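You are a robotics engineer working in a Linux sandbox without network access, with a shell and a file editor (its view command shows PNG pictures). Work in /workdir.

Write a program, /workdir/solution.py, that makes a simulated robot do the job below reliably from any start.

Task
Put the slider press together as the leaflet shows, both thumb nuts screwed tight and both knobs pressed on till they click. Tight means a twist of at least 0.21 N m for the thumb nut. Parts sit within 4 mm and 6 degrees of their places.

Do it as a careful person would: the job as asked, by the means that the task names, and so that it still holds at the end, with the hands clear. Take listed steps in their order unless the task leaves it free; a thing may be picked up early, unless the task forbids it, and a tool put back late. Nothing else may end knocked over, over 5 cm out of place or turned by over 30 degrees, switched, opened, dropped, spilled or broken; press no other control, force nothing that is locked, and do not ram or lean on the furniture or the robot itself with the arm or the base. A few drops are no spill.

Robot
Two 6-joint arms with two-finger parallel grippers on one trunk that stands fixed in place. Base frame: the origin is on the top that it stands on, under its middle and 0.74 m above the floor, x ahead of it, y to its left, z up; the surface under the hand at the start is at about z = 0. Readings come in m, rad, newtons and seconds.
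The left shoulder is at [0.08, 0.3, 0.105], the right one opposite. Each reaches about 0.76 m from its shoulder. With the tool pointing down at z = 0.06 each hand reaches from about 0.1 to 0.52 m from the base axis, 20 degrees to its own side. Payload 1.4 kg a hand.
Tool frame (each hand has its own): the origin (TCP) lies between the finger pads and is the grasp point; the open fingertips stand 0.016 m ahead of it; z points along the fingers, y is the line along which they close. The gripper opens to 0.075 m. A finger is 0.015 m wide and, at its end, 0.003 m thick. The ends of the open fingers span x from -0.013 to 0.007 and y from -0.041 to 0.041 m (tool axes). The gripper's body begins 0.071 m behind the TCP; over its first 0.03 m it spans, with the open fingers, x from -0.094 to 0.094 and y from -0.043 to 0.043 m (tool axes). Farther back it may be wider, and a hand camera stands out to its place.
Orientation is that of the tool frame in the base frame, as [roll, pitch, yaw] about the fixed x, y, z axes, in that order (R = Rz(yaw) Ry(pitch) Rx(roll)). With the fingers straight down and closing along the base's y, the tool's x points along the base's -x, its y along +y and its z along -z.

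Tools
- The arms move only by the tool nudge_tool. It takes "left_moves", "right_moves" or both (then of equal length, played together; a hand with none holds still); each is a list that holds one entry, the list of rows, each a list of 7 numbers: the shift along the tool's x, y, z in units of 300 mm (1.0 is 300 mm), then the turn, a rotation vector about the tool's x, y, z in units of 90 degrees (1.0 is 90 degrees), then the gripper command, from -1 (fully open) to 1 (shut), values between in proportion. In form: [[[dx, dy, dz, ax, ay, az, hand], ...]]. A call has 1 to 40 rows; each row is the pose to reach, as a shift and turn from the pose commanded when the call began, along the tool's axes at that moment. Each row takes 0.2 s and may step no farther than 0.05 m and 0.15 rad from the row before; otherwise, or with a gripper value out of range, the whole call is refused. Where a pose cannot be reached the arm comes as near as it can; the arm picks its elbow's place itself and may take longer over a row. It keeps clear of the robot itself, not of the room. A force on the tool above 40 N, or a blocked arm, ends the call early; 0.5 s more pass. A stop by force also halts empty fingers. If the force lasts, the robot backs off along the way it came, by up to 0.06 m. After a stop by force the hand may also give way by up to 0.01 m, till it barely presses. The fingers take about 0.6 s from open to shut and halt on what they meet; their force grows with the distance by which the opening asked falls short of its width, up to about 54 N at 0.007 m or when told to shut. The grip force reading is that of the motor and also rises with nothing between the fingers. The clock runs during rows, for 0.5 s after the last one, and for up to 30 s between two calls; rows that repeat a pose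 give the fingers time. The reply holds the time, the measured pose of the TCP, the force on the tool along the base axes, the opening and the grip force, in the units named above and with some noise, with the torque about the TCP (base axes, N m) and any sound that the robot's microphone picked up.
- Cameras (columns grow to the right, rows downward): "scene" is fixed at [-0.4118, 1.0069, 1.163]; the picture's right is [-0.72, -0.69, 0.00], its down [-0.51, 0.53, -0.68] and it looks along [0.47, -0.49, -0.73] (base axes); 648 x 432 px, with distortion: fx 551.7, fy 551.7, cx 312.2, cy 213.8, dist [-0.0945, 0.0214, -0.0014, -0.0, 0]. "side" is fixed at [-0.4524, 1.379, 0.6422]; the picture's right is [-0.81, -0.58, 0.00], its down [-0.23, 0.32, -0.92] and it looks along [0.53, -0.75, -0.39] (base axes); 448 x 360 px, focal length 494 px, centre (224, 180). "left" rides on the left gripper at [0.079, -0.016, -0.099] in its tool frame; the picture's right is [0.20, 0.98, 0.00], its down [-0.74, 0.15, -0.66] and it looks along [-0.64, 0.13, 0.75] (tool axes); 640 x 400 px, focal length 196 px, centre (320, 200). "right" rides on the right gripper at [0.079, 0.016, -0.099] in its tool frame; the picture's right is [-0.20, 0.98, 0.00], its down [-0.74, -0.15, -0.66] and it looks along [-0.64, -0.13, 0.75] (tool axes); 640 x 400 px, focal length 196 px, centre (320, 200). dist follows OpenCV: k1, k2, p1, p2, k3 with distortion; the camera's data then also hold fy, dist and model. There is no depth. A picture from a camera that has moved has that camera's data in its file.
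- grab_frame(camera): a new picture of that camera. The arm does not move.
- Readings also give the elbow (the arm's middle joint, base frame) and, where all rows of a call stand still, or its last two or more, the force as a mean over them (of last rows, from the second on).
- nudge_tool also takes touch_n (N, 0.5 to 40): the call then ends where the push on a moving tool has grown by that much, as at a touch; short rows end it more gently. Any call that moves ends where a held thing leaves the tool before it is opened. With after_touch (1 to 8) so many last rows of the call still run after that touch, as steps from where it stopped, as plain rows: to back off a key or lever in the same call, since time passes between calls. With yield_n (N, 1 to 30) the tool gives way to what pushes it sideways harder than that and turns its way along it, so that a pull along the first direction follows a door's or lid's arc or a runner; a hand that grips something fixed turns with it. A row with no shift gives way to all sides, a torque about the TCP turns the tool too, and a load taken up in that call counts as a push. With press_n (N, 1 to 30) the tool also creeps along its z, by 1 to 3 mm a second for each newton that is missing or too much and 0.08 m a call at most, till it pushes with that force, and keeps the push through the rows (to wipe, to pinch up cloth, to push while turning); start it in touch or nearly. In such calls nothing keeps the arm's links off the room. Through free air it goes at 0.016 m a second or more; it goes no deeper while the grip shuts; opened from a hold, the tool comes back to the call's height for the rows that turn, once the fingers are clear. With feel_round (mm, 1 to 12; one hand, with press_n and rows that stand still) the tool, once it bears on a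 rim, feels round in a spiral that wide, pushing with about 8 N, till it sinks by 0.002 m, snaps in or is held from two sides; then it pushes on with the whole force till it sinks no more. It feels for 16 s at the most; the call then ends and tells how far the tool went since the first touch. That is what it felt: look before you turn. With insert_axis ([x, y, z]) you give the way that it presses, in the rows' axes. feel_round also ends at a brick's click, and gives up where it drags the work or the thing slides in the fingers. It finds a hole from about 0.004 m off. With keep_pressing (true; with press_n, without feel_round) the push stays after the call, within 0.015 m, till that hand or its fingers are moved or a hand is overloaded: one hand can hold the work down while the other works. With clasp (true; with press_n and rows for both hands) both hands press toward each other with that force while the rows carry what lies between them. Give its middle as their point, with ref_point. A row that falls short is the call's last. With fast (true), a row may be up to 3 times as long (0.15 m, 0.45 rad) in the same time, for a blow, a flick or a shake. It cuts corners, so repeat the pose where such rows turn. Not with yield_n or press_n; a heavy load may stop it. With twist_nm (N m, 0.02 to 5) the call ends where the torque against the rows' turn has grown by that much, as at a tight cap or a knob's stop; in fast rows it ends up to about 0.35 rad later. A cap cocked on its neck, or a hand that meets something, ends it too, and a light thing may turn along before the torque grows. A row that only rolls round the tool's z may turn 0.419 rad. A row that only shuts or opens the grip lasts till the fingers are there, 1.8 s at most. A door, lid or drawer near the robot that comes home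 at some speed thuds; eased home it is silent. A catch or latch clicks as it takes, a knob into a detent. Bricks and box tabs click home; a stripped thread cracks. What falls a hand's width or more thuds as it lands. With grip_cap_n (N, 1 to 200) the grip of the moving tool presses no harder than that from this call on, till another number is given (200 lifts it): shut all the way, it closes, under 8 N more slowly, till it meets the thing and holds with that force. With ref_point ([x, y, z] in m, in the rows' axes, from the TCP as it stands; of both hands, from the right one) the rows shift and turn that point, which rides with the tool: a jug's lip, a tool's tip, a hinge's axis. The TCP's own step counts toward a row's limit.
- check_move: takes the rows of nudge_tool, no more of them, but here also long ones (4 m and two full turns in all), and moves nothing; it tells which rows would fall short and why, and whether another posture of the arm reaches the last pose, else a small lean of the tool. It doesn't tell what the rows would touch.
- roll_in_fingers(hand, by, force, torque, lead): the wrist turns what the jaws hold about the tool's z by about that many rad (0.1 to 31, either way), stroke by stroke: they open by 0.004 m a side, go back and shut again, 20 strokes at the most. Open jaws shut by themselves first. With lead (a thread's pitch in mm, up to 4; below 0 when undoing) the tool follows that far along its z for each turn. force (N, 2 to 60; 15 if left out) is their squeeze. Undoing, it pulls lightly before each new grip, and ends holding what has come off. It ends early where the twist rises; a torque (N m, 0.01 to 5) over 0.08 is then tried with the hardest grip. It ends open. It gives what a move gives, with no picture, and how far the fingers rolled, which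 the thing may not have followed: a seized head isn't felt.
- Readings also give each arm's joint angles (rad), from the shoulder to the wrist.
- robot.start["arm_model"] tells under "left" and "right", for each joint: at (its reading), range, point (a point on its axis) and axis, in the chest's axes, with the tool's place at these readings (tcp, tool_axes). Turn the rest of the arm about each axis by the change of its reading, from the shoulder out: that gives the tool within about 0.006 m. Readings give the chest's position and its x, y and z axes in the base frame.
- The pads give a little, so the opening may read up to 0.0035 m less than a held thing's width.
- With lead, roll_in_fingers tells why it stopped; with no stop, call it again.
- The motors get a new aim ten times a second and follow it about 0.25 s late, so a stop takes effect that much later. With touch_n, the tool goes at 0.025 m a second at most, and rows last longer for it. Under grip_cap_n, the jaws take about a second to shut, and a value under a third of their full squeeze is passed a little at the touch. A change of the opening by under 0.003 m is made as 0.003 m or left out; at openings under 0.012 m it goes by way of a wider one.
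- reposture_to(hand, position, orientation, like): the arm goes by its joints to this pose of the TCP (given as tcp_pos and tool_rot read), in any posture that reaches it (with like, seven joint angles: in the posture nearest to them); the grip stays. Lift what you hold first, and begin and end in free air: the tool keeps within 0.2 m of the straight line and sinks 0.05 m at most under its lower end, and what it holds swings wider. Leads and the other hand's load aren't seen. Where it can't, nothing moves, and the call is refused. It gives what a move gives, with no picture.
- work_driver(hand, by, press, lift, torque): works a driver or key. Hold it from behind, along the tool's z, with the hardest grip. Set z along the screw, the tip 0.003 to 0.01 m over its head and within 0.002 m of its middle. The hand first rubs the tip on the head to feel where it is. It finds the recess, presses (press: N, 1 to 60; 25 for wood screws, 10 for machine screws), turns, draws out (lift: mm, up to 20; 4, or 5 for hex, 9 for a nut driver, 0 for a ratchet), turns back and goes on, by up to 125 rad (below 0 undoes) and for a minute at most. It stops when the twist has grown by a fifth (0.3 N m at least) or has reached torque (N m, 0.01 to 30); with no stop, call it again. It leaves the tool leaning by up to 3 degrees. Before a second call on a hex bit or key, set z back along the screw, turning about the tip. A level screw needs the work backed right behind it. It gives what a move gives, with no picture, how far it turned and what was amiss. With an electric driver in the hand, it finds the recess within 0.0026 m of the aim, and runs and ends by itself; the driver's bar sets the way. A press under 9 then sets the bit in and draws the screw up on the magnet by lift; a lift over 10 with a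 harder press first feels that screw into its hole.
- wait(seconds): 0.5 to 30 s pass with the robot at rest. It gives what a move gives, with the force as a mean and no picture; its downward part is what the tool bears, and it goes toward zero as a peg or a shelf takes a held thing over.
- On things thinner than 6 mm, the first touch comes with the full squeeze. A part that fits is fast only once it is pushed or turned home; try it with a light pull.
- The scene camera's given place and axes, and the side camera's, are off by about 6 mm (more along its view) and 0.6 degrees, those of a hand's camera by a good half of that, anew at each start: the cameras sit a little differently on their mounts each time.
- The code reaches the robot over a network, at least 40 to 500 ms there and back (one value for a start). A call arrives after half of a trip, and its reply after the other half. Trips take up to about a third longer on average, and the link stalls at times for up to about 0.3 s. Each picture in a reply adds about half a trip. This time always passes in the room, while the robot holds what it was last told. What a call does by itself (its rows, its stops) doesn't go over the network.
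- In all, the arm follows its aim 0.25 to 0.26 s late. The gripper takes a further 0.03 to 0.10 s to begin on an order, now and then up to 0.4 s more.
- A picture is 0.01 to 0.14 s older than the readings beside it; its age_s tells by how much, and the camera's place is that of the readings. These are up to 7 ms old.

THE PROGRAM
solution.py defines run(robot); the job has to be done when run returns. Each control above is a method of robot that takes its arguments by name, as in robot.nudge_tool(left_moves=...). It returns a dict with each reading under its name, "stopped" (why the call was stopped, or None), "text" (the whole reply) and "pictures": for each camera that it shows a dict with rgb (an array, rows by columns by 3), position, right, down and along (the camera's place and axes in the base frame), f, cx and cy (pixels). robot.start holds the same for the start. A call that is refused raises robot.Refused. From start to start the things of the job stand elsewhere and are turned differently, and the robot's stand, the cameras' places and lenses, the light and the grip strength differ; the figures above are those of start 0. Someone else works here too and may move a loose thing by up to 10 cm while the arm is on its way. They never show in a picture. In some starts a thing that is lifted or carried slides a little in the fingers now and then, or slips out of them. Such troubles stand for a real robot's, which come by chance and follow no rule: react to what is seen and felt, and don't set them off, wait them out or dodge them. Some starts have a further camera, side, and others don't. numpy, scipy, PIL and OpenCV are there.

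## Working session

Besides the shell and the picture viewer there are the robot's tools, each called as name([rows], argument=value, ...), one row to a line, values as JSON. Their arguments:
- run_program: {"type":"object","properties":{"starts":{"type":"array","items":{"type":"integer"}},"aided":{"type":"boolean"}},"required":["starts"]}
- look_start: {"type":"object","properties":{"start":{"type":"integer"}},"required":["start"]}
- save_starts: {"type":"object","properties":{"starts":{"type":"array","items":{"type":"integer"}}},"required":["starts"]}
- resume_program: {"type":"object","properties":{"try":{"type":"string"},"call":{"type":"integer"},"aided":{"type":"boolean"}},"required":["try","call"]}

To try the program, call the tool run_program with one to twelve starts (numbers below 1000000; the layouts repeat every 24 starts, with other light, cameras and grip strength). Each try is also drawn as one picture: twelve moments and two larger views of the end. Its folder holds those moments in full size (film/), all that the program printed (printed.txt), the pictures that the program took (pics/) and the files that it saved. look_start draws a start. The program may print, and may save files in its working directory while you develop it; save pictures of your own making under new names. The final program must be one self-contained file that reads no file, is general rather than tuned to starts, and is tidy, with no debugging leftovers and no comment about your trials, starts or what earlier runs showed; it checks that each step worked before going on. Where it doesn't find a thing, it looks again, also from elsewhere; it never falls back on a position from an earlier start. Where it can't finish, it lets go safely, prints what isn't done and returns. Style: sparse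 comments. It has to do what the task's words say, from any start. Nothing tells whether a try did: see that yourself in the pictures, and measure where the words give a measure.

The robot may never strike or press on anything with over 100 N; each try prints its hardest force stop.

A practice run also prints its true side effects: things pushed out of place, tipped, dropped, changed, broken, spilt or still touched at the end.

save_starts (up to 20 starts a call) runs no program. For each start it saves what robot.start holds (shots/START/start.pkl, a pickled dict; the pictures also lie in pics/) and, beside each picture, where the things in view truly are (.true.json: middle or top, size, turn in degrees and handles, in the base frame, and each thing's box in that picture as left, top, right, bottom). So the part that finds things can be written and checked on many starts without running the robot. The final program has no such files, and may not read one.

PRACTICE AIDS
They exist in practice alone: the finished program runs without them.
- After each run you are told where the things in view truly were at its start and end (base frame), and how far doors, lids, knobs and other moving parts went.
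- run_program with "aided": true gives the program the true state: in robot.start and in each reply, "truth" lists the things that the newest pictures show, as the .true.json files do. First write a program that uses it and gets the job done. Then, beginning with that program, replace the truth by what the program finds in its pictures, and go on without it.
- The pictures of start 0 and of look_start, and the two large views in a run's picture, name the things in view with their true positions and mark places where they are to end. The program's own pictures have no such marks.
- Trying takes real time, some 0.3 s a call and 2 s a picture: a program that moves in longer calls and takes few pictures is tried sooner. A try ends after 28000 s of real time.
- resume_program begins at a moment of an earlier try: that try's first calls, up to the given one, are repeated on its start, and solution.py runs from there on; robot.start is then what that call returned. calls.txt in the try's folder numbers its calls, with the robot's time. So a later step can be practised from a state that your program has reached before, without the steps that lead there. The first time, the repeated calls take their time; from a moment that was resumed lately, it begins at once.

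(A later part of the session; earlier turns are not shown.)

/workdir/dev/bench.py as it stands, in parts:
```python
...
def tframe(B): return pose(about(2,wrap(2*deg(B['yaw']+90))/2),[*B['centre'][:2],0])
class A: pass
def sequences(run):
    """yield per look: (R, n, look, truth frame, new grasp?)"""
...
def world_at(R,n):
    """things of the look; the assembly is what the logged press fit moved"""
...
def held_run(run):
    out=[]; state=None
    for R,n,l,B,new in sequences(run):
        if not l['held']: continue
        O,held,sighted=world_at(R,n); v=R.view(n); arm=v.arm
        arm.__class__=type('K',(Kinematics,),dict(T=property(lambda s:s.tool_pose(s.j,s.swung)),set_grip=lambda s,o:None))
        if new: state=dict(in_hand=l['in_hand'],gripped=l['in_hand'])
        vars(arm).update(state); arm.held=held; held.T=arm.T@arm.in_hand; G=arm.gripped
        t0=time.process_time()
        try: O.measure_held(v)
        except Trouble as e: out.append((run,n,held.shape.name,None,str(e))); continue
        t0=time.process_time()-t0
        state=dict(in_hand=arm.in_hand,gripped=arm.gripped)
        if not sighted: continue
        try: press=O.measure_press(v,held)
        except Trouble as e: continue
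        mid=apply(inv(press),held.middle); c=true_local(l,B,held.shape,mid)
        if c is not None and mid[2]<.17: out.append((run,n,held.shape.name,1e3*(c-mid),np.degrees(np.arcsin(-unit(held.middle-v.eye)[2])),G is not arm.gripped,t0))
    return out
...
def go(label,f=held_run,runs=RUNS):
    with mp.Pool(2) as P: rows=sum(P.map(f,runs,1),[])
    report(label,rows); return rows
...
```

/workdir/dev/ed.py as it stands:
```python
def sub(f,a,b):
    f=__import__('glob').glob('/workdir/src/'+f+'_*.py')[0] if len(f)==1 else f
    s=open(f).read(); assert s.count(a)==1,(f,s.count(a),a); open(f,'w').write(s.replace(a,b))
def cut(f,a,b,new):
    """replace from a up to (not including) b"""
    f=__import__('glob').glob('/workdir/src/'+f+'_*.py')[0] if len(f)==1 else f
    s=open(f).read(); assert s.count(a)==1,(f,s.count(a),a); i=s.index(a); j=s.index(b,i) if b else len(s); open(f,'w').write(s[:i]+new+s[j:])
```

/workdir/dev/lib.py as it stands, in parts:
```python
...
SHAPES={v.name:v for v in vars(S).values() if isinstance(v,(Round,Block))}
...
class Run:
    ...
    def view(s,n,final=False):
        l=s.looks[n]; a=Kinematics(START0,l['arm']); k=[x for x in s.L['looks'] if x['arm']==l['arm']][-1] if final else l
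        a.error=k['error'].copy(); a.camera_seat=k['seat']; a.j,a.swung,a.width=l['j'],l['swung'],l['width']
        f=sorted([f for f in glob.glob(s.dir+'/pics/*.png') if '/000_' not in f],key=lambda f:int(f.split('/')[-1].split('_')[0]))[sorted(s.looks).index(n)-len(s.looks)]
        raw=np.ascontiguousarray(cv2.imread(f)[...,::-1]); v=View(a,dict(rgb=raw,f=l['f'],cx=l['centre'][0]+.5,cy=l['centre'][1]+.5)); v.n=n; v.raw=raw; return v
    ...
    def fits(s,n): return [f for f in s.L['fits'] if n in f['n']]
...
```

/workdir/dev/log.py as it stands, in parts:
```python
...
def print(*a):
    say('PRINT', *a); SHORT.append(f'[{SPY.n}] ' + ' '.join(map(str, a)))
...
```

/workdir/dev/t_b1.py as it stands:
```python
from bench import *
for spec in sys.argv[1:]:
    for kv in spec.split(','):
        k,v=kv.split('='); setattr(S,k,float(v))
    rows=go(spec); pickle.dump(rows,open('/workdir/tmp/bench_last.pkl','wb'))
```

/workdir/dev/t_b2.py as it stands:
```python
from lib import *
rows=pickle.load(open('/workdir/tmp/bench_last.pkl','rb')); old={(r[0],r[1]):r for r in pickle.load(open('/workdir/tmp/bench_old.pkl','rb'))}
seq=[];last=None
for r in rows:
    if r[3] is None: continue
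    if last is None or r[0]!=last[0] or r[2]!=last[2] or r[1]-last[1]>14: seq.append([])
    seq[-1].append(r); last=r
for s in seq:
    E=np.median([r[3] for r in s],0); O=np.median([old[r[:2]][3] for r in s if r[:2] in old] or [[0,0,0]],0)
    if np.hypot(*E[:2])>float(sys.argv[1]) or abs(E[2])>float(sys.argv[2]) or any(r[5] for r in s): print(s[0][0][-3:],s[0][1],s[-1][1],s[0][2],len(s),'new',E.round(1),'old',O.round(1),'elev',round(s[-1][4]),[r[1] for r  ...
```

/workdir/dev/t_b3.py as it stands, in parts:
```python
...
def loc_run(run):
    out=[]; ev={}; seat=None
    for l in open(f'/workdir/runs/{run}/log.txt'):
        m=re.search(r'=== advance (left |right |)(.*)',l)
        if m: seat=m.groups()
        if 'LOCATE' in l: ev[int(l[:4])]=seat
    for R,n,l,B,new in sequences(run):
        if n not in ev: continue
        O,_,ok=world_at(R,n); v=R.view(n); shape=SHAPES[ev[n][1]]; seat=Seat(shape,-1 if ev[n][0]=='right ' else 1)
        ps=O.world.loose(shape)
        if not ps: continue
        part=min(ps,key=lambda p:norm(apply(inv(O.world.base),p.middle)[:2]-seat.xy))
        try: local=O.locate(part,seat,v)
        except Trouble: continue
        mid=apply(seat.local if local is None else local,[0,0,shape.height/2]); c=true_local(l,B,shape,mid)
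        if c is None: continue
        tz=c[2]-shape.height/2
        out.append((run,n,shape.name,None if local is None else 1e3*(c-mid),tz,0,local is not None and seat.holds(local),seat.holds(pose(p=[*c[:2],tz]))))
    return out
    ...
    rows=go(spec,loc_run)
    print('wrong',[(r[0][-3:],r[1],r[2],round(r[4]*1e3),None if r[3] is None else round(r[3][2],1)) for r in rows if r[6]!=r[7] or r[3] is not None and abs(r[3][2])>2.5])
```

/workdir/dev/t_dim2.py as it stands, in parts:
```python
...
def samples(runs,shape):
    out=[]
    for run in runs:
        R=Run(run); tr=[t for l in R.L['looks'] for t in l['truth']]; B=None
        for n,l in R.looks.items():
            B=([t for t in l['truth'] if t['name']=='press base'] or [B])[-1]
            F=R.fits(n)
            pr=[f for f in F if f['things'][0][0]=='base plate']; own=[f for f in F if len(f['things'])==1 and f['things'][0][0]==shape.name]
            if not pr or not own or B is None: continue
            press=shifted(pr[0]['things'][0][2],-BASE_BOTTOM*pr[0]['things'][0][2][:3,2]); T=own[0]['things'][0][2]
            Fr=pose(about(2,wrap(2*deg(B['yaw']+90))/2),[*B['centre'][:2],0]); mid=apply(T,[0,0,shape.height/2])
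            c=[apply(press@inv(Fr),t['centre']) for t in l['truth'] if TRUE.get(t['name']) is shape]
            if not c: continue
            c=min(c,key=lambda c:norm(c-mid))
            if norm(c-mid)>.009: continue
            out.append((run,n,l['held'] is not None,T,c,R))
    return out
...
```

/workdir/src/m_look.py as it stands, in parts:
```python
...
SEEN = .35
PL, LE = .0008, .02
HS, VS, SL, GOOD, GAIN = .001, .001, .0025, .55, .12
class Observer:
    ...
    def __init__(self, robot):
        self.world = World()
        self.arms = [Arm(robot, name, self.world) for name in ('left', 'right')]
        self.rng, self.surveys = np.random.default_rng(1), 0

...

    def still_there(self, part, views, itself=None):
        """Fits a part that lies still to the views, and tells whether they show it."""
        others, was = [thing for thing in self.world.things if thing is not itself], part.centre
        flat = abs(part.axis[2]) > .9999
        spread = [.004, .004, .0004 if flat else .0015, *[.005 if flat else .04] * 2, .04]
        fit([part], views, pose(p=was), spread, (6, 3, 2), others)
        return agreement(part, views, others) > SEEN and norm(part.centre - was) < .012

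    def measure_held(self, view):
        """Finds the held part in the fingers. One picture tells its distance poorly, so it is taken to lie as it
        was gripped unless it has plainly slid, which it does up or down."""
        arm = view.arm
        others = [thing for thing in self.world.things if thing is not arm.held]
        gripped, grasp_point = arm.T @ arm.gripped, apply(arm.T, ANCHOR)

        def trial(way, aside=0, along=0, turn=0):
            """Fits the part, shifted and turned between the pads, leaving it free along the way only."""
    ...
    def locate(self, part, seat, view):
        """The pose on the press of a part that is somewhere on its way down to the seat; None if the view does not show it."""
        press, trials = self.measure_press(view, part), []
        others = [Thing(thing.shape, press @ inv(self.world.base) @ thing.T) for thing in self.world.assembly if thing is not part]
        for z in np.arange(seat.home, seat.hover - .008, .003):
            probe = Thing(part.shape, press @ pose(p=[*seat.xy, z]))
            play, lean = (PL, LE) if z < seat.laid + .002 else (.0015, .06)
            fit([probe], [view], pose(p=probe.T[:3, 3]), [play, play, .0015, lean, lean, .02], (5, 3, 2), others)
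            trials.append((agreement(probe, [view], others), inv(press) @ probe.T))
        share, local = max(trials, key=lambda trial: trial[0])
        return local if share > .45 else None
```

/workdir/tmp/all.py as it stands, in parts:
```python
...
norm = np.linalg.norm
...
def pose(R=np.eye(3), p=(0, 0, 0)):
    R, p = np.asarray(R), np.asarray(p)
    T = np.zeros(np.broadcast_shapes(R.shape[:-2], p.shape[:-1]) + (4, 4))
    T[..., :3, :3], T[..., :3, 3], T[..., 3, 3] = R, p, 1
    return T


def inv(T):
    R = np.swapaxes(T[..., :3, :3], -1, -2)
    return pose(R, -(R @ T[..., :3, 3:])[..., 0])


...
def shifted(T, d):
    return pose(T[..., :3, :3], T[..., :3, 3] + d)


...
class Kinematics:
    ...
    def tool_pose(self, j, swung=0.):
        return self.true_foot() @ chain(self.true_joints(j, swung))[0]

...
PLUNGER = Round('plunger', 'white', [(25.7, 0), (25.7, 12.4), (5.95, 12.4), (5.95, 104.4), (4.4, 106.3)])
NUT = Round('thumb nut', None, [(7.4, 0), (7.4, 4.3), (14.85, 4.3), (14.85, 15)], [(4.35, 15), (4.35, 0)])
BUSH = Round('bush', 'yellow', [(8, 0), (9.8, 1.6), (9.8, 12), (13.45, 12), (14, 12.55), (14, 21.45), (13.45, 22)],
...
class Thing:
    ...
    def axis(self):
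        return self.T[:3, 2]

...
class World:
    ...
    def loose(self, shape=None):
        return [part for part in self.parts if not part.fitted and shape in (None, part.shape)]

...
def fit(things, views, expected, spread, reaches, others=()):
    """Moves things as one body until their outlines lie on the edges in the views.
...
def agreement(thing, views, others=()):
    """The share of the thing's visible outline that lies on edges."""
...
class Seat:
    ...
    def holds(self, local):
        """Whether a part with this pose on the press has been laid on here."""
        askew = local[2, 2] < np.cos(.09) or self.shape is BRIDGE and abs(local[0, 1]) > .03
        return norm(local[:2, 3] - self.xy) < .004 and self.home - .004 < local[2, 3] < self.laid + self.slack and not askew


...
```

```bash
cd /workdir/dev; cat > e.py <<'E'
from ed import *
sub('m',"""            trials.append((agreement(probe, [view], others), inv(press) @ probe.T))""","""            local = inv(press) @ probe.T
            trials.append((agreement(probe, [view], others) + BON * seat.holds(local), local))""")
sub('m',"PL, LE = .0008, .02","PL, LE, BON = .0008, .02, 0")
sub('bench.py',"        if not l['held']: continue\n","        if not l['held'] or ONLY and l['held'] not in ONLY: continue\n")
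sub('bench.py',"class A: pass\n","ONLY=[]\n")
sub('t_b3.py',"        ps=O.world","        if ONLY and shape.name not in ONLY: continue\n        ps=O.world")
sub('t_b3.py',"round(r[3][2],1))","round(float(r[3][2]),1))")
E
python3 e.py; cat > t_b4.py <<'E'
from t_b3 import *
ONLY.append('thumb nut'); S.PL,S.LE,S.BON,S.HS=.0005,.015,.06,.0012
for out,bore in (([(7.7,0),(7.7,5.2),(15,5.2),(15,15.1)],[(4.2,15.1),(4.2,0)]),([(7.5,0),(7.5,4.8),(14.9,4.8),(14.9,15)],[(4.3,15),(4.3,0)]),([(7.4,0),(7.4,4.3),(14.85,4.3),(14.85,15)],[(4.35,15),(4.35,0)]),([(7.4,0),(7.4,4.2),(13.4,4.2),(14.9,5.2),(14.9,15)],[(4.3,15),(4.3,0)])):
    NUT.__init__('thumb nut',None,out,bore)
    go(str(out)); rows=go('',loc_run); print('wrong',[(r[0][-3:],r[1],round(r[4]*1e3),None if r[3] is None else round(float(r[3][2]),1)) for r in rows if r[6]!=r[7] or r[3] is not None and abs(r[3][2])>2.5])
E
time python3 t_b4.py | grep -v "^ fails"
```

```text
[(7.7, 0), (7.7, 5.2), (15, 5.2), (15, 15.1)] fails [] slides 3
  umb nut n 158 mean [-0.9 -0.1  0.7] xy [1.1 3.1 3.9] z [0.9 1.7 2.3]
  umb nut n  50 mean [ 0.  -0.1 -0.3] xy [0.7 1.1 1.5] z [0.5 1.5 3.1]
wrong [('120', 512, 122, 2.6), ('142', 327, 122, -3.5)]
[(7.5, 0), (7.5, 4.8), (14.9, 4.8), (14.9, 15)] fails [] slides 2
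  umb nut n 158 mean [-0.9 -0.1  0.6] xy [1.1 3.2 3.9] z [0.8 1.7 2.2]
  umb nut n  50 mean [ 0.  -0.  -0.4] xy [0.7 1.2 1.5] z [0.7 1.6 4.3]
wrong [('142', 327, 122, -6.2)]
[(7.4, 0), (7.4, 4.3), (14.85, 4.3), (14.85, 15)] fails [] slides 2
  umb nut n 158 mean [-1.1 -0.2  0.6] xy [1.2 3.4 3.9] z [0.9 1.7 2.7]
  umb nut n  50 mean [ 0.  -0.1 -0.5] xy [0.7 1.3 1.5] z [0.6 1.9 3.9]
wrong [('136', 543, 122, -4.3), ('142', 327, 122, -3.5)]
[(7.4, 0), (7.4, 4.2), (13.4, 4.2), (14.9, 5.2), (14.9, 15)] fails [] slides 2
  umb nut n 158 mean [-0.8 -0.1  0.6] xy [1.1 3.  3.8] z [0.8 1.6 2.1]
  umb nut n  50 mean [ 0.1 -0.  -0.5] xy [0.7 1.3 1.6] z [0.7 1.8 3. ]
wrong [('120', 512, 122, 2.5), ('142', 327, 122, -3.5)]
real	1m7.551s
user	2m2.426s
sys	0m7.260s
```

```bash
cd /workdir/dev; cat > e.py <<'E'
from ed import *
sub('e',"[(7.4, 0), (7.4, 4.3), (14.85, 4.3), (14.85, 15)], [(4.35, 15), (4.35, 0)])","[(7.5, 0), (7.5, 4.2), (13.4, 4.2), (14.9, 5.2), (14.9, 15)], [(4.3, 15), (4.3, 0)])")
cut('m',"    def still_there(","    def measure_held(",'''    def still_there(self, part, views, itself=None, near=False):
        """Fits a part that lies still to the views, and tells whether they show it."""
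        others, was = [thing for thing in self.world.things if thing is not itself], part.centre
        flat = abs(part.axis[2]) > .9999
        place = [NH, NH, NV] if near else [.004, .004, .0004 if flat else .0015]
        fit([part], views, pose(p=was), [*place, *[.005 if flat else .04] * 2, .04], (6, 3, 2), others)
        return agreement(part, views, others) > SEEN and norm(part.centre - was) < .012

''')
sub('m',"PL, LE, BON = .0008, .02, 0","PL, LE, BON, NH, NV = .0005, .015, .06, .0012, .001")
sub('bench.py',"        if not l['held'] or ONLY and l['held'] not in ONLY: continue\n","""        F=R.fits(n)
        if not l['held'] and len(F)==1 and len(F[0]['things'])==1 and (not ONLY or F[0]['things'][0][0] in ONLY):
            a,b,T=F[0]['things'][0]; O,_,_=world_at(R,n); v=R.view(n); part=min(O.world.loose(SHAPES[a]),key=lambda p:norm(p.T-b))
            near=pre is not None and pre[0]==a and n-pre[1]<8 and np.allclose(pre[2],b)
            if near: part.T=pre[3]
            O.still_there(part,[v],near=near and S.NH>0); pre=(a,n,T,part.T,(part.centre-Thing(part.shape,T).centre)@v.arm.tool_pose(v.j)[:3,:3])
        if not l['held'] or ONLY and l['held'] not in ONLY: continue
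""")
sub('bench.py',"out=[]; state=None","out=[]; state=pre=None")
sub('bench.py',"        if new: state=dict(in_hand=l['in_hand'],gripped=l['in_hand'])","""        if new:
            G=shifted(l['in_hand'],pre[4]*[1,0,1]) if pre and pre[0]==l['held'] and n-pre[1]<20 else l['in_hand']
            state=dict(in_hand=G,gripped=G)""")
E
python3 e.py; time python3 t_b1.py HS=.001,NH=0 HS=.001,NH=.001,NV=.001 HS=.0015,NH=.0006,NV=.0006 ; python3 t_b2.py 2.2 2.6
```

```text
HS=.001,NH=0 fails [('143', 843)] slides 19
  disc    n 166 mean [ 0.1 -0.3  0.7] xy [0.9 2.3 3.5] z [1.  2.1 2.9]
  ring    n 161 mean [-0.1 -0.   1. ] xy [1.  1.6 3.3] z [0.7 2.6 3.9]
  plunger n 136 mean [-0.9 -0.4  0.4] xy [1.2 2.2 3.4] z [0.7 1.6 2.9]
  bridge  n 132 mean [-0.1 -0.5 -0.5] xy [1.  1.9 2.7] z [0.5 1.1 1.9]
  umb nut n 158 mean [-0.9 -0.1  0.7] xy [1.1 3.3 4.1] z [0.8 1.7 2.4]
  bush    n 144 mean [ 0.  -0.3 -0.3] xy [1.1 2.1 3.6] z [0.5 1.8 2.7]
  knob    n  95 mean [ 0.1 -0.4  1.1] xy [1.2 2.4 3.2] z [1.1 2.1 2.9]
HS=.001,NH=.001,NV=.001 fails [] slides 14
  disc    n 166 mean [-0.1 -0.2  0.9] xy [0.9 1.8 3. ] z [1.1 2.2 3.1]
  ring    n 161 mean [-0.2 -0.1  1.2] xy [1.1 1.7 2.9] z [0.9 2.8 3.7]
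  plunger n 136 mean [-1.  -0.5  0.6] xy [1.3 2.3 3.4] z [0.8 1.7 2.4]
  bridge  n 132 mean [-0.1 -0.5 -0.3] xy [1.  1.8 2.6] z [0.5 1.1 1.9]
  umb nut n 158 mean [-1.  -0.1  0.8] xy [1.1 3.3 4.1] z [0.9 1.7 2.2]
  bush    n 144 mean [-0.2 -0.3 -0.2] xy [1.1 2.  2.7] z [0.5 1.5 2.3]
  knob    n  94 mean [-0.  -0.5  1.2] xy [1.1 2.2 2.6] z [1.3 2.  2.8]
HS=.0015,NH=.0006,NV=.0006 fails [] slides 17
  disc    n 166 mean [ 0.  -0.2  0.8] xy [0.9 1.8 3.2] z [1.  2.1 2.8]
  ring    n 161 mean [-0.2 -0.1  1.1] xy [1.  1.7 2.2] z [0.8 2.9 3.8]
  plunger n 136 mean [-1.  -0.4  0.4] xy [1.2 2.4 3.2] z [0.7 1.7 2.3]
  bridge  n 132 mean [-0.  -0.6 -0.3] xy [1.  2.  2.6] z [0.5 1.1 1.6]
  umb nut n 158 mean [-0.9 -0.1  0.7] xy [1.  2.9 3.8] z [0.9 1.5 2. ]
  bush    n 144 mean [-0.2 -0.2 -0.1] xy [1.1 1.9 2.6] z [0.5 1.3 2. ]
  knob    n  94 mean [-0.1 -0.5  1.3] xy [1.1 2.  2.4] z [1.3 2.1 2.6]
122 156 168 ring 5 new [-0.2 -0.4  0.5] old [-0.3 -0.6  0.7] elev 55 [164]
122 282 291 plunger 4 new [-2.5 -1.  -0.2] old [-0.9 -0.7 -0.5] elev 2 []
123 205 221 ring 6 new [-0.8 -1.3  3.4] old [-0.  -1.2  1. ] elev 54 []
126 207 216 plunger 4 new [-1.1 -0.5  0.7] old [-0.3 -0.7 -0.4] elev 51 [216]
127 609 638 thumb nut 6 new [-2.  -0.8  1.4] old [-0.6 -0.5 -0.4] elev 48 [609]
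129 301 322 ring 7 new [ 0.2  0.9 -0.1] old [0.2 0.9 0.4] elev 54 [303]
130 163 172 ring 4 new [-0.8  1.   2.9] old [-0.7  1.   3. ] elev 57 []
130 265 286 bridge 8 new [-0.1 -0.5  1. ] old [-0.1 -0.7  1.7] elev 66 [265]
136 177 188 ring 5 new [-0.2  1.2  0.5] old [0.5 0.6 0.6] elev 47 [184]
136 211 223 ring 5 new [-0.3 -1.   2.3] old [-0.4 -1.1  2.5] elev 55 [221]
141 121 129 disc 4 new [-2.7  0.5  2.7] old [-0.7  0.2  1.2] elev 40 []
141 147 158 ring 5 new [-0.3 -0.7  0.9] old [-0.4 -0.9  0.3] elev 55 [149]
141 175 192 ring 7 new [-0.5  0.7  1.3] old [0.1 0.3 1. ] elev 52 [188]
141 461 512 thumb nut 18 new [-3.2  0.7  1.3] old [ 5.6 -0.5 -1.6] elev 18 []
143 132 140 disc 4 new [ 2.2 -0.1 -2.4] old [ 1.6 -0.1 -0.6] elev 57 []
143 186 197 ring 5 new [0.3 0.6 0.9] old [0.1 0.6 1.6] elev 56 [195]
143 497 517 thumb nut 4 new [-1.1 -0.9  1.4] old [-0.3 -0.7  0.4] elev 48 [497]
104 229 246 plunger 6 new [-3.   0.6  0.9] old [-2.3  0.5  0.5] elev 23 []
104 946 946 bush 1 new [ 2.4 -0.4 -3.5] old [ 2.1 -0.3 -3.2] elev 48 []
t96 135 149 ring 6 new [-0.5 -1.6  2.6] old [-0.4 -1.7  2. ] elev 53 []
t96 167 178 ring 5 new [-0.1 -1.   0.7] old [-0.  -1.3  0.8] elev 36 [167]
t60 145 169 ring 7 new [ 0.3 -0.8  0.2] old [ 0.1 -1.   0.9] elev 50 [147]
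t60 191 207 ring 5 new [-0.3  0.6  3.1] old [-0.6  0.9  3.1] elev 55 [207]
t60 264 286 plunger 6 new [-1.9 -1.5  0.8] old [-0.9 -1.2  0.1] elev 37 []
t60 306 330 bridge 7 new [-0.5 -1.7 -0.4] old [-0.4 -1.6 -0.2] elev 43 [306, 318, 328]
t60 812 818 knob 2 new [ 0.8 -2.4  0.8] old [ 0.3 -1.9  1.3] elev 37 []
rt1 553 565 thumb nut 4 new [-2.9  0.5  1.3] old [-1.2 -0.1  0.1] elev 32 []
real	3m4.948s
user	5m40.969s
sys	0m20.717s
```

```bash
cd /workdir/dev; cp ../tmp/src_025/h_fit.py ../src/h_fit.py; python3 t_b1.py HS=.0012,NH=.0008,NV=.0008; python3 t_b3.py PL=.0005,LE=.015,BON=.06 PL=.0004,LE=.012,BON=.12
```

```text
HS=.0012,NH=.0008,NV=.0008 fails [] slides 10
  disc    n 166 mean [ 0.2 -0.2  0.5] xy [0.9 1.7 2.3] z [0.7 1.5 2.3]
  ring    n 160 mean [-0.1 -0.1  1.4] xy [1.1 1.8 2.3] z [1.3 3.1 4. ]
  plunger n 136 mean [-0.5 -0.5 -0. ] xy [1.  1.8 2.7] z [0.5 1.1 1.9]
  bridge  n 132 mean [-0.1 -0.4 -0.1] xy [0.8 1.8 2.4] z [0.3 0.8 1.4]
  umb nut n 158 mean [-0.7 -0.1  0.5] xy [1.  2.5 3.3] z [0.8 1.4 1.9]
  bush    n 144 mean [-0.1 -0.2 -0.2] xy [1.1 1.8 2.3] z [0.5 1.5 2.2]
  knob    n  95 mean [-0.3 -0.5  1.3] xy [0.9 1.8 2.4] z [1.3 1.9 2.3]
PL=.0005,LE=.015,BON=.06 fails [('143', 730), ('143', 736), ('143', 945), ('143', 951)] slides 0
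  disc    n  33 mean [ 1.2 -0.  -1. ] xy [1.3 2.4 3.9] z [1.  2.  3.1]
  ring    n  30 mean [ 0.5  0.  -0.9] xy [0.7 1.4 1.6] z [0.8 1.6 2.3]
  plunger n  28 mean [-0.2 -0.3  0.1] xy [0.9 1.2 1.4] z [0.6 1.3 1.7]
  bridge  n  13 mean [-0.3 -0.6  0.1] xy [1.  1.5 1.7] z [0.1 1.  1.5]
  umb nut n  50 mean [ 0.2 -0.  -0.8] xy [0.8 1.6 2. ] z [0.7 2.4 3.8]
  bush    n  64 mean [ 0.4 -0.  -1. ] xy [0.8 1.4 1.8] z [0.8 2.4 2.6]
  knob    n  36 mean [ 0.1 -0.4  0.5] xy [0.7 1.9 2.3] z [0.6 1.4 2.5]
wrong [('127', 911, 'knob', 130, -3.0), ('136', 543, 'thumb nut', 122, -3.7), ('142', 327, 'thumb nut', 122, -3.8), ('142', 459, 'thumb nut', 114, -2.6), ('142', 723, 'bush', 103, -2.5), ('142', 910, 'bush', 103, -2.5), ('142', 933, 'bush', 103, -2.6), ('142', 1013, 'bush', 103, -2.7), ('143', 115, 'disc', 25, -2.3), ('143', 120, 'disc', 25, -3.4), ('143', 171, 'ring', 19, -2.5)]
PL=.0004,LE=.012,BON=.12 fails [('143', 730), ('143', 736), ('143', 945), ('143', 951)] slides 0
  disc    n  33 mean [ 1.2  0.  -1.1] xy [1.3 2.4 3.9] z [1.1 2.  3.1]
  ring    n  30 mean [ 0.5  0.  -0.9] xy [0.7 1.4 1.6] z [0.9 1.6 2.3]
  plunger n  28 mean [-0.2 -0.3  0.1] xy [0.9 1.2 1.4] z [0.6 1.3 1.7]
  bridge  n  13 mean [-0.3 -0.6 -0. ] xy [1.  1.5 1.7] z [0.2 0.9 1.5]
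  umb nut n  50 mean [ 0.2 -0.1 -0.6] xy [0.8 1.4 2. ] z [0.8 1.8 2.4]
  bush    n  64 mean [ 0.3 -0.1 -0.9] xy [0.8 1.3 1.8] z [0.8 2.  2.2]
  knob    n  36 mean [ 0.  -0.4  0.7] xy [0.7 1.8 2.2] z [0.8 1.7 2.6]
wrong [('120', 512, 'thumb nut', 122, 2.5), ('127', 911, 'knob', 130, -3.0), ('143', 115, 'disc', 25, -2.3), ('143', 120, 'disc', 25, -3.4), ('143', 171, 'ring', 19, -2.5)]
```

```bash
cd /workdir; grep -n "fixed\|MAST" src/*.py | cut -c1-160; sed -n 1,248p src/i_find.py
```

```text
src/f_world.py:6:MAST = Thing(Round('mast', None, [(55, 0), (55, 800)]), np.eye(4))
src/f_world.py:16:        self.base, self.fixed, self.press, self.boards, self.parts = None, [MAST], [], [], []
src/f_world.py:20:        return self.fixed + self.boards + self.press + self.parts
src/m_look.py:59:        world.fixed = [MAST, leaflet] if leaflet else world.fixed


# ---------------------------------------------------------------- finding things

PANEL = Block('panel', (.0335, .069), .0002, 'red', rounding=0)
# The leaflet's red panel and its body, from the middle of its lower edge.
TO_PANEL = pose(about(1, -LEAFLET_SLOPE)) @ pose(p=[.0555, -.101, 0])
TO_BODY = pose(about(1, -LEAFLET_SLOPE)) @ pose(p=[.167, 0, -.099])
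FOUND = .6
GROOVES = .008, .0169


def find_leaflet(views):
    grid, best = TableGrid(.008), (.3, None)
    inner = [(x, y, 0) for x in (-.025, .025) for y in np.linspace(-.06, .06, 5)]
    outer = [(x, y, 0) for x in (-.044, .044) for y in (-.06, 0, .06)] + [(x, y, 0) for x in (-.025, .025) for y in (-.08, .08)]
    points = apply(TO_PANEL, inner + outer)
    votes = {z: vote(views, grid.at(z), 'red') for z in set(points[:, 2])}
    for yaw in deg(np.arange(-40, 41, 2)):
        cells = np.round(points @ about(2, yaw).T / grid.step).astype(int)
        seen = [np.roll(votes[z], (-i, -j), (0, 1)) for z, (i, j, _) in zip(points[:, 2], cells)]
        score = np.mean(seen[:len(inner)], 0) - np.mean(seen[len(inner):], 0)
        if score.max() > best[0]:
            best = score.max(), pose(about(2, yaw), grid.at(0)[np.unravel_index(score.argmax(), score.shape)])
    if best[1] is not None:
        panel = Thing(PANEL, best[1] @ TO_PANEL)
        frame = fit([panel], best_views(views, panel.middle), best[1], [.005, .005, 1e-4, 1e-4, 1e-4, .05], (5, 3, 2))
        return Thing(LEAFLET, frame @ TO_BODY)


def best_views(views, spot, count=5):
    around = spot + .015 * np.vstack([np.eye(3), -np.eye(3)])
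    return sorted((view for view in views if view.sees(around).mean() > .8 and norm(view.eye - spot) < .55),
                  key=lambda view: norm(view.eye - spot))[:count]


def busy_spots(views, least):
    """Places where the views agree on edges of several directions, the busiest first."""
    grid, total, weight = TableGrid(.003), 0, 0
    X = grid.at(.012)
    for view in views:
        uv = view.project(X)
        free = cv2.erode(sample(view.free, uv), np.ones((5, 5))) > .99
        a, b, c = gradients(sample(view.rgb, uv))
        a, b, c, share = (cv2.GaussianBlur(np.float32(t), (0, 0), 3.3) for t in (*(free / (a + c + 64) * [a, b, c]), free))
        minor = ((a + c) / 2 - np.hypot((a - c) / 2, b)) / np.maximum(share, .1)
        w = ramp(share, .5, .9) * ramp(norm(X - view.eye, axis=-1), .6, .25) ** 2
        total, weight = total + w * np.log(minor + .005), weight + w
    busy = np.exp((total + .1 * np.log(.005)) / (weight + .1))
    X, busy = X[busy > least], busy[busy > least]
    while len(X):
        spot = X[busy.argmax()]
        yield spot
        far = norm(X - spot, axis=1) > .022
        X, busy = X[far], busy[far]


def gradients(image):
    x, y = cv2.Sobel(image, -1, 1, 0) / 8, cv2.Sobel(image, -1, 0, 1) / 8
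    return (x * x).sum(-1), (x * y).sum(-1), (y * y).sum(-1)


class Patch:
    """A spot's surroundings in a view, at one scale, with the edges sorted by direction."""
    HALF, PIXEL, WAYS = 96, .00125, 8

    def __init__(self, view, spot):
        self.eye = view.eye
        self.R = turn_onto(UP, unit(spot - view.eye))
        self.f = norm(spot - view.eye) / self.PIXEL
        k = (np.arange(2 * self.HALF + 1) - self.HALF) / self.f
        uv = view.project(self.eye + np.stack([*np.meshgrid(k, k, indexing='xy'), np.ones((len(k),) * 2)], -1) @ self.R.T)
        self.free = cv2.erode(sample(view.free, uv), np.ones((5, 5)), borderValue=0) > .99
        a, b, c = gradients(sample(view.rgb, uv))
        strength, edges = ramp(np.sqrt(a + c), 1, 5) * self.free, []
        for way in np.arange(self.WAYS) * np.pi / self.WAYS:
            x, y = np.cos(way), np.sin(way)
            edge = np.float32(strength * ((a * x * x + 2 * b * x * y + c * y * y) / (a + c + 1e-6)) ** 6)
            edges.append(cv2.GaussianBlur(edge, (0, 0), 1.2) - .8 * cv2.GaussianBlur(edge, (0, 0), 6))
        self.edges = np.array(edges)

    def match(self, shape, poses):
        """For poses that are turned alike: the edges along the outline, and its visible length."""
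        T = poses[len(poses) // 2]
        X, m = shape.outline((self.eye - T[:3, 3]) @ T[:3, :3])
        X, m = (Y[::1 + len(Y) // 80] @ T[:3, :3].T @ self.R for Y in (X, m))
        Y = X + ((poses[:, :3, 3] - self.eye) @ self.R)[:, None]
        u, v = (np.clip(self.f * Y[..., k] / Y[..., 2] + self.HALF + .5, 0, 2 * self.HALF).astype(int) for k in (0, 1))
        way = np.round(np.arctan2(m[:, 1], m[:, 0]) / np.pi * self.WAYS).astype(int) % self.WAYS
        return np.array([self.edges[way, v, u].mean(1), self.free[v, u].mean(1)])


def attitudes(shape, freedom):
    """How a turned part may lie: on an end (freedom 0), also on its side (1), also leaning on something (2)."""
    step = .006 / np.hypot(shape.radius, shape.height / 2)
    lean = np.arange(step, max(.35, 2.2 * step), step)
    tilts = [tilt for tilt in shape.rests() if freedom or np.sin(tilt) < .01]
    if freedom > 1:
        tilts += list(lean) + list(np.pi - lean) * (shape is not PLUNGER)
    return [about(2, yaw) @ about(1, tilt) for tilt in tilts if shape not in (RING, DISC) or tilt < 2
            for yaw in np.linspace(0, 2 * np.pi, 1 + int(2 * np.pi * np.sin(tilt) / step), endpoint=False)]


def colour_share(part, views):
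    X = apply(part.T, part.shape.bulk + .7 * (part.shape.hull - part.shape.bulk))
    maps = [sample(view.map(part.shape.colour or 'yellow'), view.project(X)[None])[0, view.sees(X)] for view in views]
    share = np.concatenate(maps + [[0]]).mean()
    return ramp(share, .1, .5) if part.shape.colour else ramp(share, .5, .2)


def rests_flat(part, world):
    X = apply(part.T, part.shape.hull)
    X = X[X[:, 2] < X[:, 2].min() + .001]
    X = X[world.floor(X) > X[:, 2] - .002]
    return len(X) > 1 and cv2.pointPolygonTest(cv2.convexHull(np.float32(X[:, :2])), part.centre[:2].tolist(), True) > -.002


def bring_to_rest(part, views, world):
    """A part that nearly lies at rest on a flat top is taken to do so."""
    tilt = angle_between(part.axis, UP)
    rest = min(part.shape.rests(), key=lambda rest: abs(rest - tilt))
    R = rot((rest - tilt) * unit(np.cross(UP, part.axis))) @ part.T[:3, :3]
    trial = Thing(part.shape, world.lay(part.shape, R, part.centre)[0])
    if abs(rest - tilt) < .35 and rests_flat(trial, world):
        fit([trial], views, pose(p=trial.centre), [.003, .003, .0005, .005, .005, .1], (3, 2), world.things)
        benefit = .2 if world.level(part.centre, part.size) else .06
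        if agreement(trial, views, world.things) > agreement(part, views, world.things) - benefit:
            part.T = trial.T


def flipped(part):
    return part.T @ pose(about(0, np.pi), part.shape.height * UP)


def grooved(disc, views):
    """How much the disc's faces show grooves on its top and the pin's hole below, not the other way round."""
    total = 0
    for view in views:
        on_top = (view.eye - disc.middle) @ disc.axis > 0

        def shade(radius):
            X = apply(disc.T, circle_outline(on_top * DISC.height * UP, radius, UP)[0])
            return np.log(sample(view.rgb, view.project(X)[None])[0].sum(1) + 1), view.sees(X)

        def darker(radius, *beside):
            shades, seen = zip(*map(shade, (radius, *beside)))
            seen = np.all(seen, 0)
            return np.mean((np.mean(shades[1:], 0) - shades[0])[seen]) if seen.sum() > 8 else 0

        signs = sum(darker(r, r - .002, r + .002) for r in GROOVES) - .3 * darker(.002, .0055)
        total += signs * (view.eye - disc.middle) @ disc.axis / norm(view.eye - disc.middle) ** 3
    return total


def square(half, count):
    k = np.linspace(-half, half, count)
    return np.stack(np.meshgrid(k, k, [0]), -1).reshape(-1, 3)


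def identify(spot, shapes, views, world, freedom):
    """For each shape that may lie near the spot: its likeliest pose, with its likeness."""
    views, near = best_views(views, spot), square(.015, 11)
    shapes = [shape for shape in shapes if views and not (shape.colour and vote(views, spot + near[None], shape.colour).max() < .3)]
    patches, found = [Patch(view, spot) for view in views[:4] if shapes], {}

    def match(shape, poses):
        edges, length = sum(patch.match(shape, poses) for patch in patches)
        return edges / (length + .08 * len(patches))

    for shape in shapes:
        trials, chosen, middle = [], [], spot
        if shape.radius > .02:
            poses = world.lay(shape, np.eye(3), spot + square(.033, 23))
            middle = poses[match(shape, poses).argmax(), :3, 3]
        level = world.level(spot, shape.radius + .03)
        for R in attitudes(shape, freedom - (level and freedom == 2)):
            centre = middle if abs(R[2, 2]) > .9 else spot
            poses = shifted(world.lay(shape, R, centre)[0], near) if level else world.lay(shape, R, centre + near)
            score = match(shape, poses)
            trials.append((score.max(), Thing(shape, poses[score.argmax()])))
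        trials.sort(key=lambda trial: -trial[0])
        for score, part in trials:
            if score > max(.1, .6 * trials[0][0]) and len(chosen) < 5 and all(part.axis @ c.axis < .93 for c in chosen):
                chosen.append(part)
        for part in chosen:
            fit([part], views, pose(p=part.centre), [.004, .004, .002, .15, .15, .15], (3, 2, 2), world.things)
            bring_to_rest(part, views, world)
            if shape is DISC and grooved(part, views) < 0:
                part.T = flipped(part)
            edges = 1.9 * match(shape, part.T[None])[0] + .5 * agreement(part, views, world.things)
            part.likeness = edges * colour_share(part, views) * min(1, .7 + .1 * len(views))
            if not any(overlap(part, thing) for thing in world.things if thing not in world.boards):
                found[shape] = max(found.get(shape, part), part, key=lambda part: part.likeness)
    if DISC in found and PLUNGER in found and found[PLUNGER].likeness > .75 * found[DISC].likeness:
        del found[DISC]
    return list(found.values())


def find_bridge(views, world):
    grid, found = TableGrid(.005), []
    X = grid.at(.016)
    known = [thing for thing in world.things if thing.shape in (PLATE, LEAFLET)]
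    votes = vote(views, X, 'red') * np.all([thing.distance(X) > .004 for thing in known], 0)
    for x, y, yaw in find_rectangles(grid, np.float32(votes), BRIDGE.half, 2, .015):
        near = best_views(views, np.array([x, y, .01]), 6)
        part = Thing(BRIDGE, world.lay(BRIDGE, about(2, yaw), [x, y, 0])[0])
        fit([part], near, pose(about(2, yaw), part.middle), [.005, .008, .004, .04, .03, .05], (6, 4, 3, 2), world.things)
        bring_to_rest(part, near, world)
        part.likeness = 1.4 * agreement(part, near, world.things) * colour_share(part, near)
        found.append(part)
    return found


def overlap(a, b):
    if norm(a.middle - b.middle) > a.size + b.size:
        return False
    return min(a.distance(apply(b.T, b.shape.hull)).min(), b.distance(apply(a.T, a.shape.hull)).min(),
               a.distance(b.centre) - .006, b.distance(a.centre) - .006) < -.0045


def share_out(found, wanted):
    """The likeliest parts, at most one in a place and one for each wanted shape."""
    places = []
    for part in sorted((part for part in found if part.likeness > FOUND), key=lambda part: -part.likeness):
        place = next((place for place in places if overlap(place[0], part)), None)
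        if place is None:
            places.append([part])
        else:
            place.append(part)
    best = [[next((part for part in place if part.shape is shape), None) for shape in wanted] for place in places]
    scores = np.reshape([[part.likeness if part else 0 for part in row] for row in best], (len(places), len(wanted)))
    return [best[i][k] for i, k in zip(*linear_sum_assignment(scores, maximize=True)) if scores[i, k]]


def find_parts(views, world, around=np.zeros(3), within=np.inf):
    """Adds to the world those missing parts that the views show."""
    if BRIDGE in world.missing():
        world.parts += share_out(find_bridge(views, world), [BRIDGE])
    for freedom, least in ((0, .09), (2, .09), (3, .05)):
        wanted, found = [shape for shape in world.missing() if shape is not BRIDGE], []
        solid = [thing for thing in world.things if isinstance(thing.shape, Round) or thing.shape in (LEAFLET, BRIDGE)]
        for spot in busy_spots(views, least) if wanted else ():
            free = min(thing.distance(spot + [[0, 0, 0], [0, 0, .012]]).min() for thing in solid) > .003
            if free and world.on_bench(spot) and norm((spot - around)[:2]) < within:
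                found += identify(spot, dict.fromkeys(wanted), views, world, freedom)
        for part in share_out([part for part in found if freedom or part.stands], wanted):
            others = identify(part.centre, [part.shape], views, world, max(freedom, 2))
            world.parts.append(max([part] + others, key=lambda other: other.likeness + .03 * (other is part)))
```

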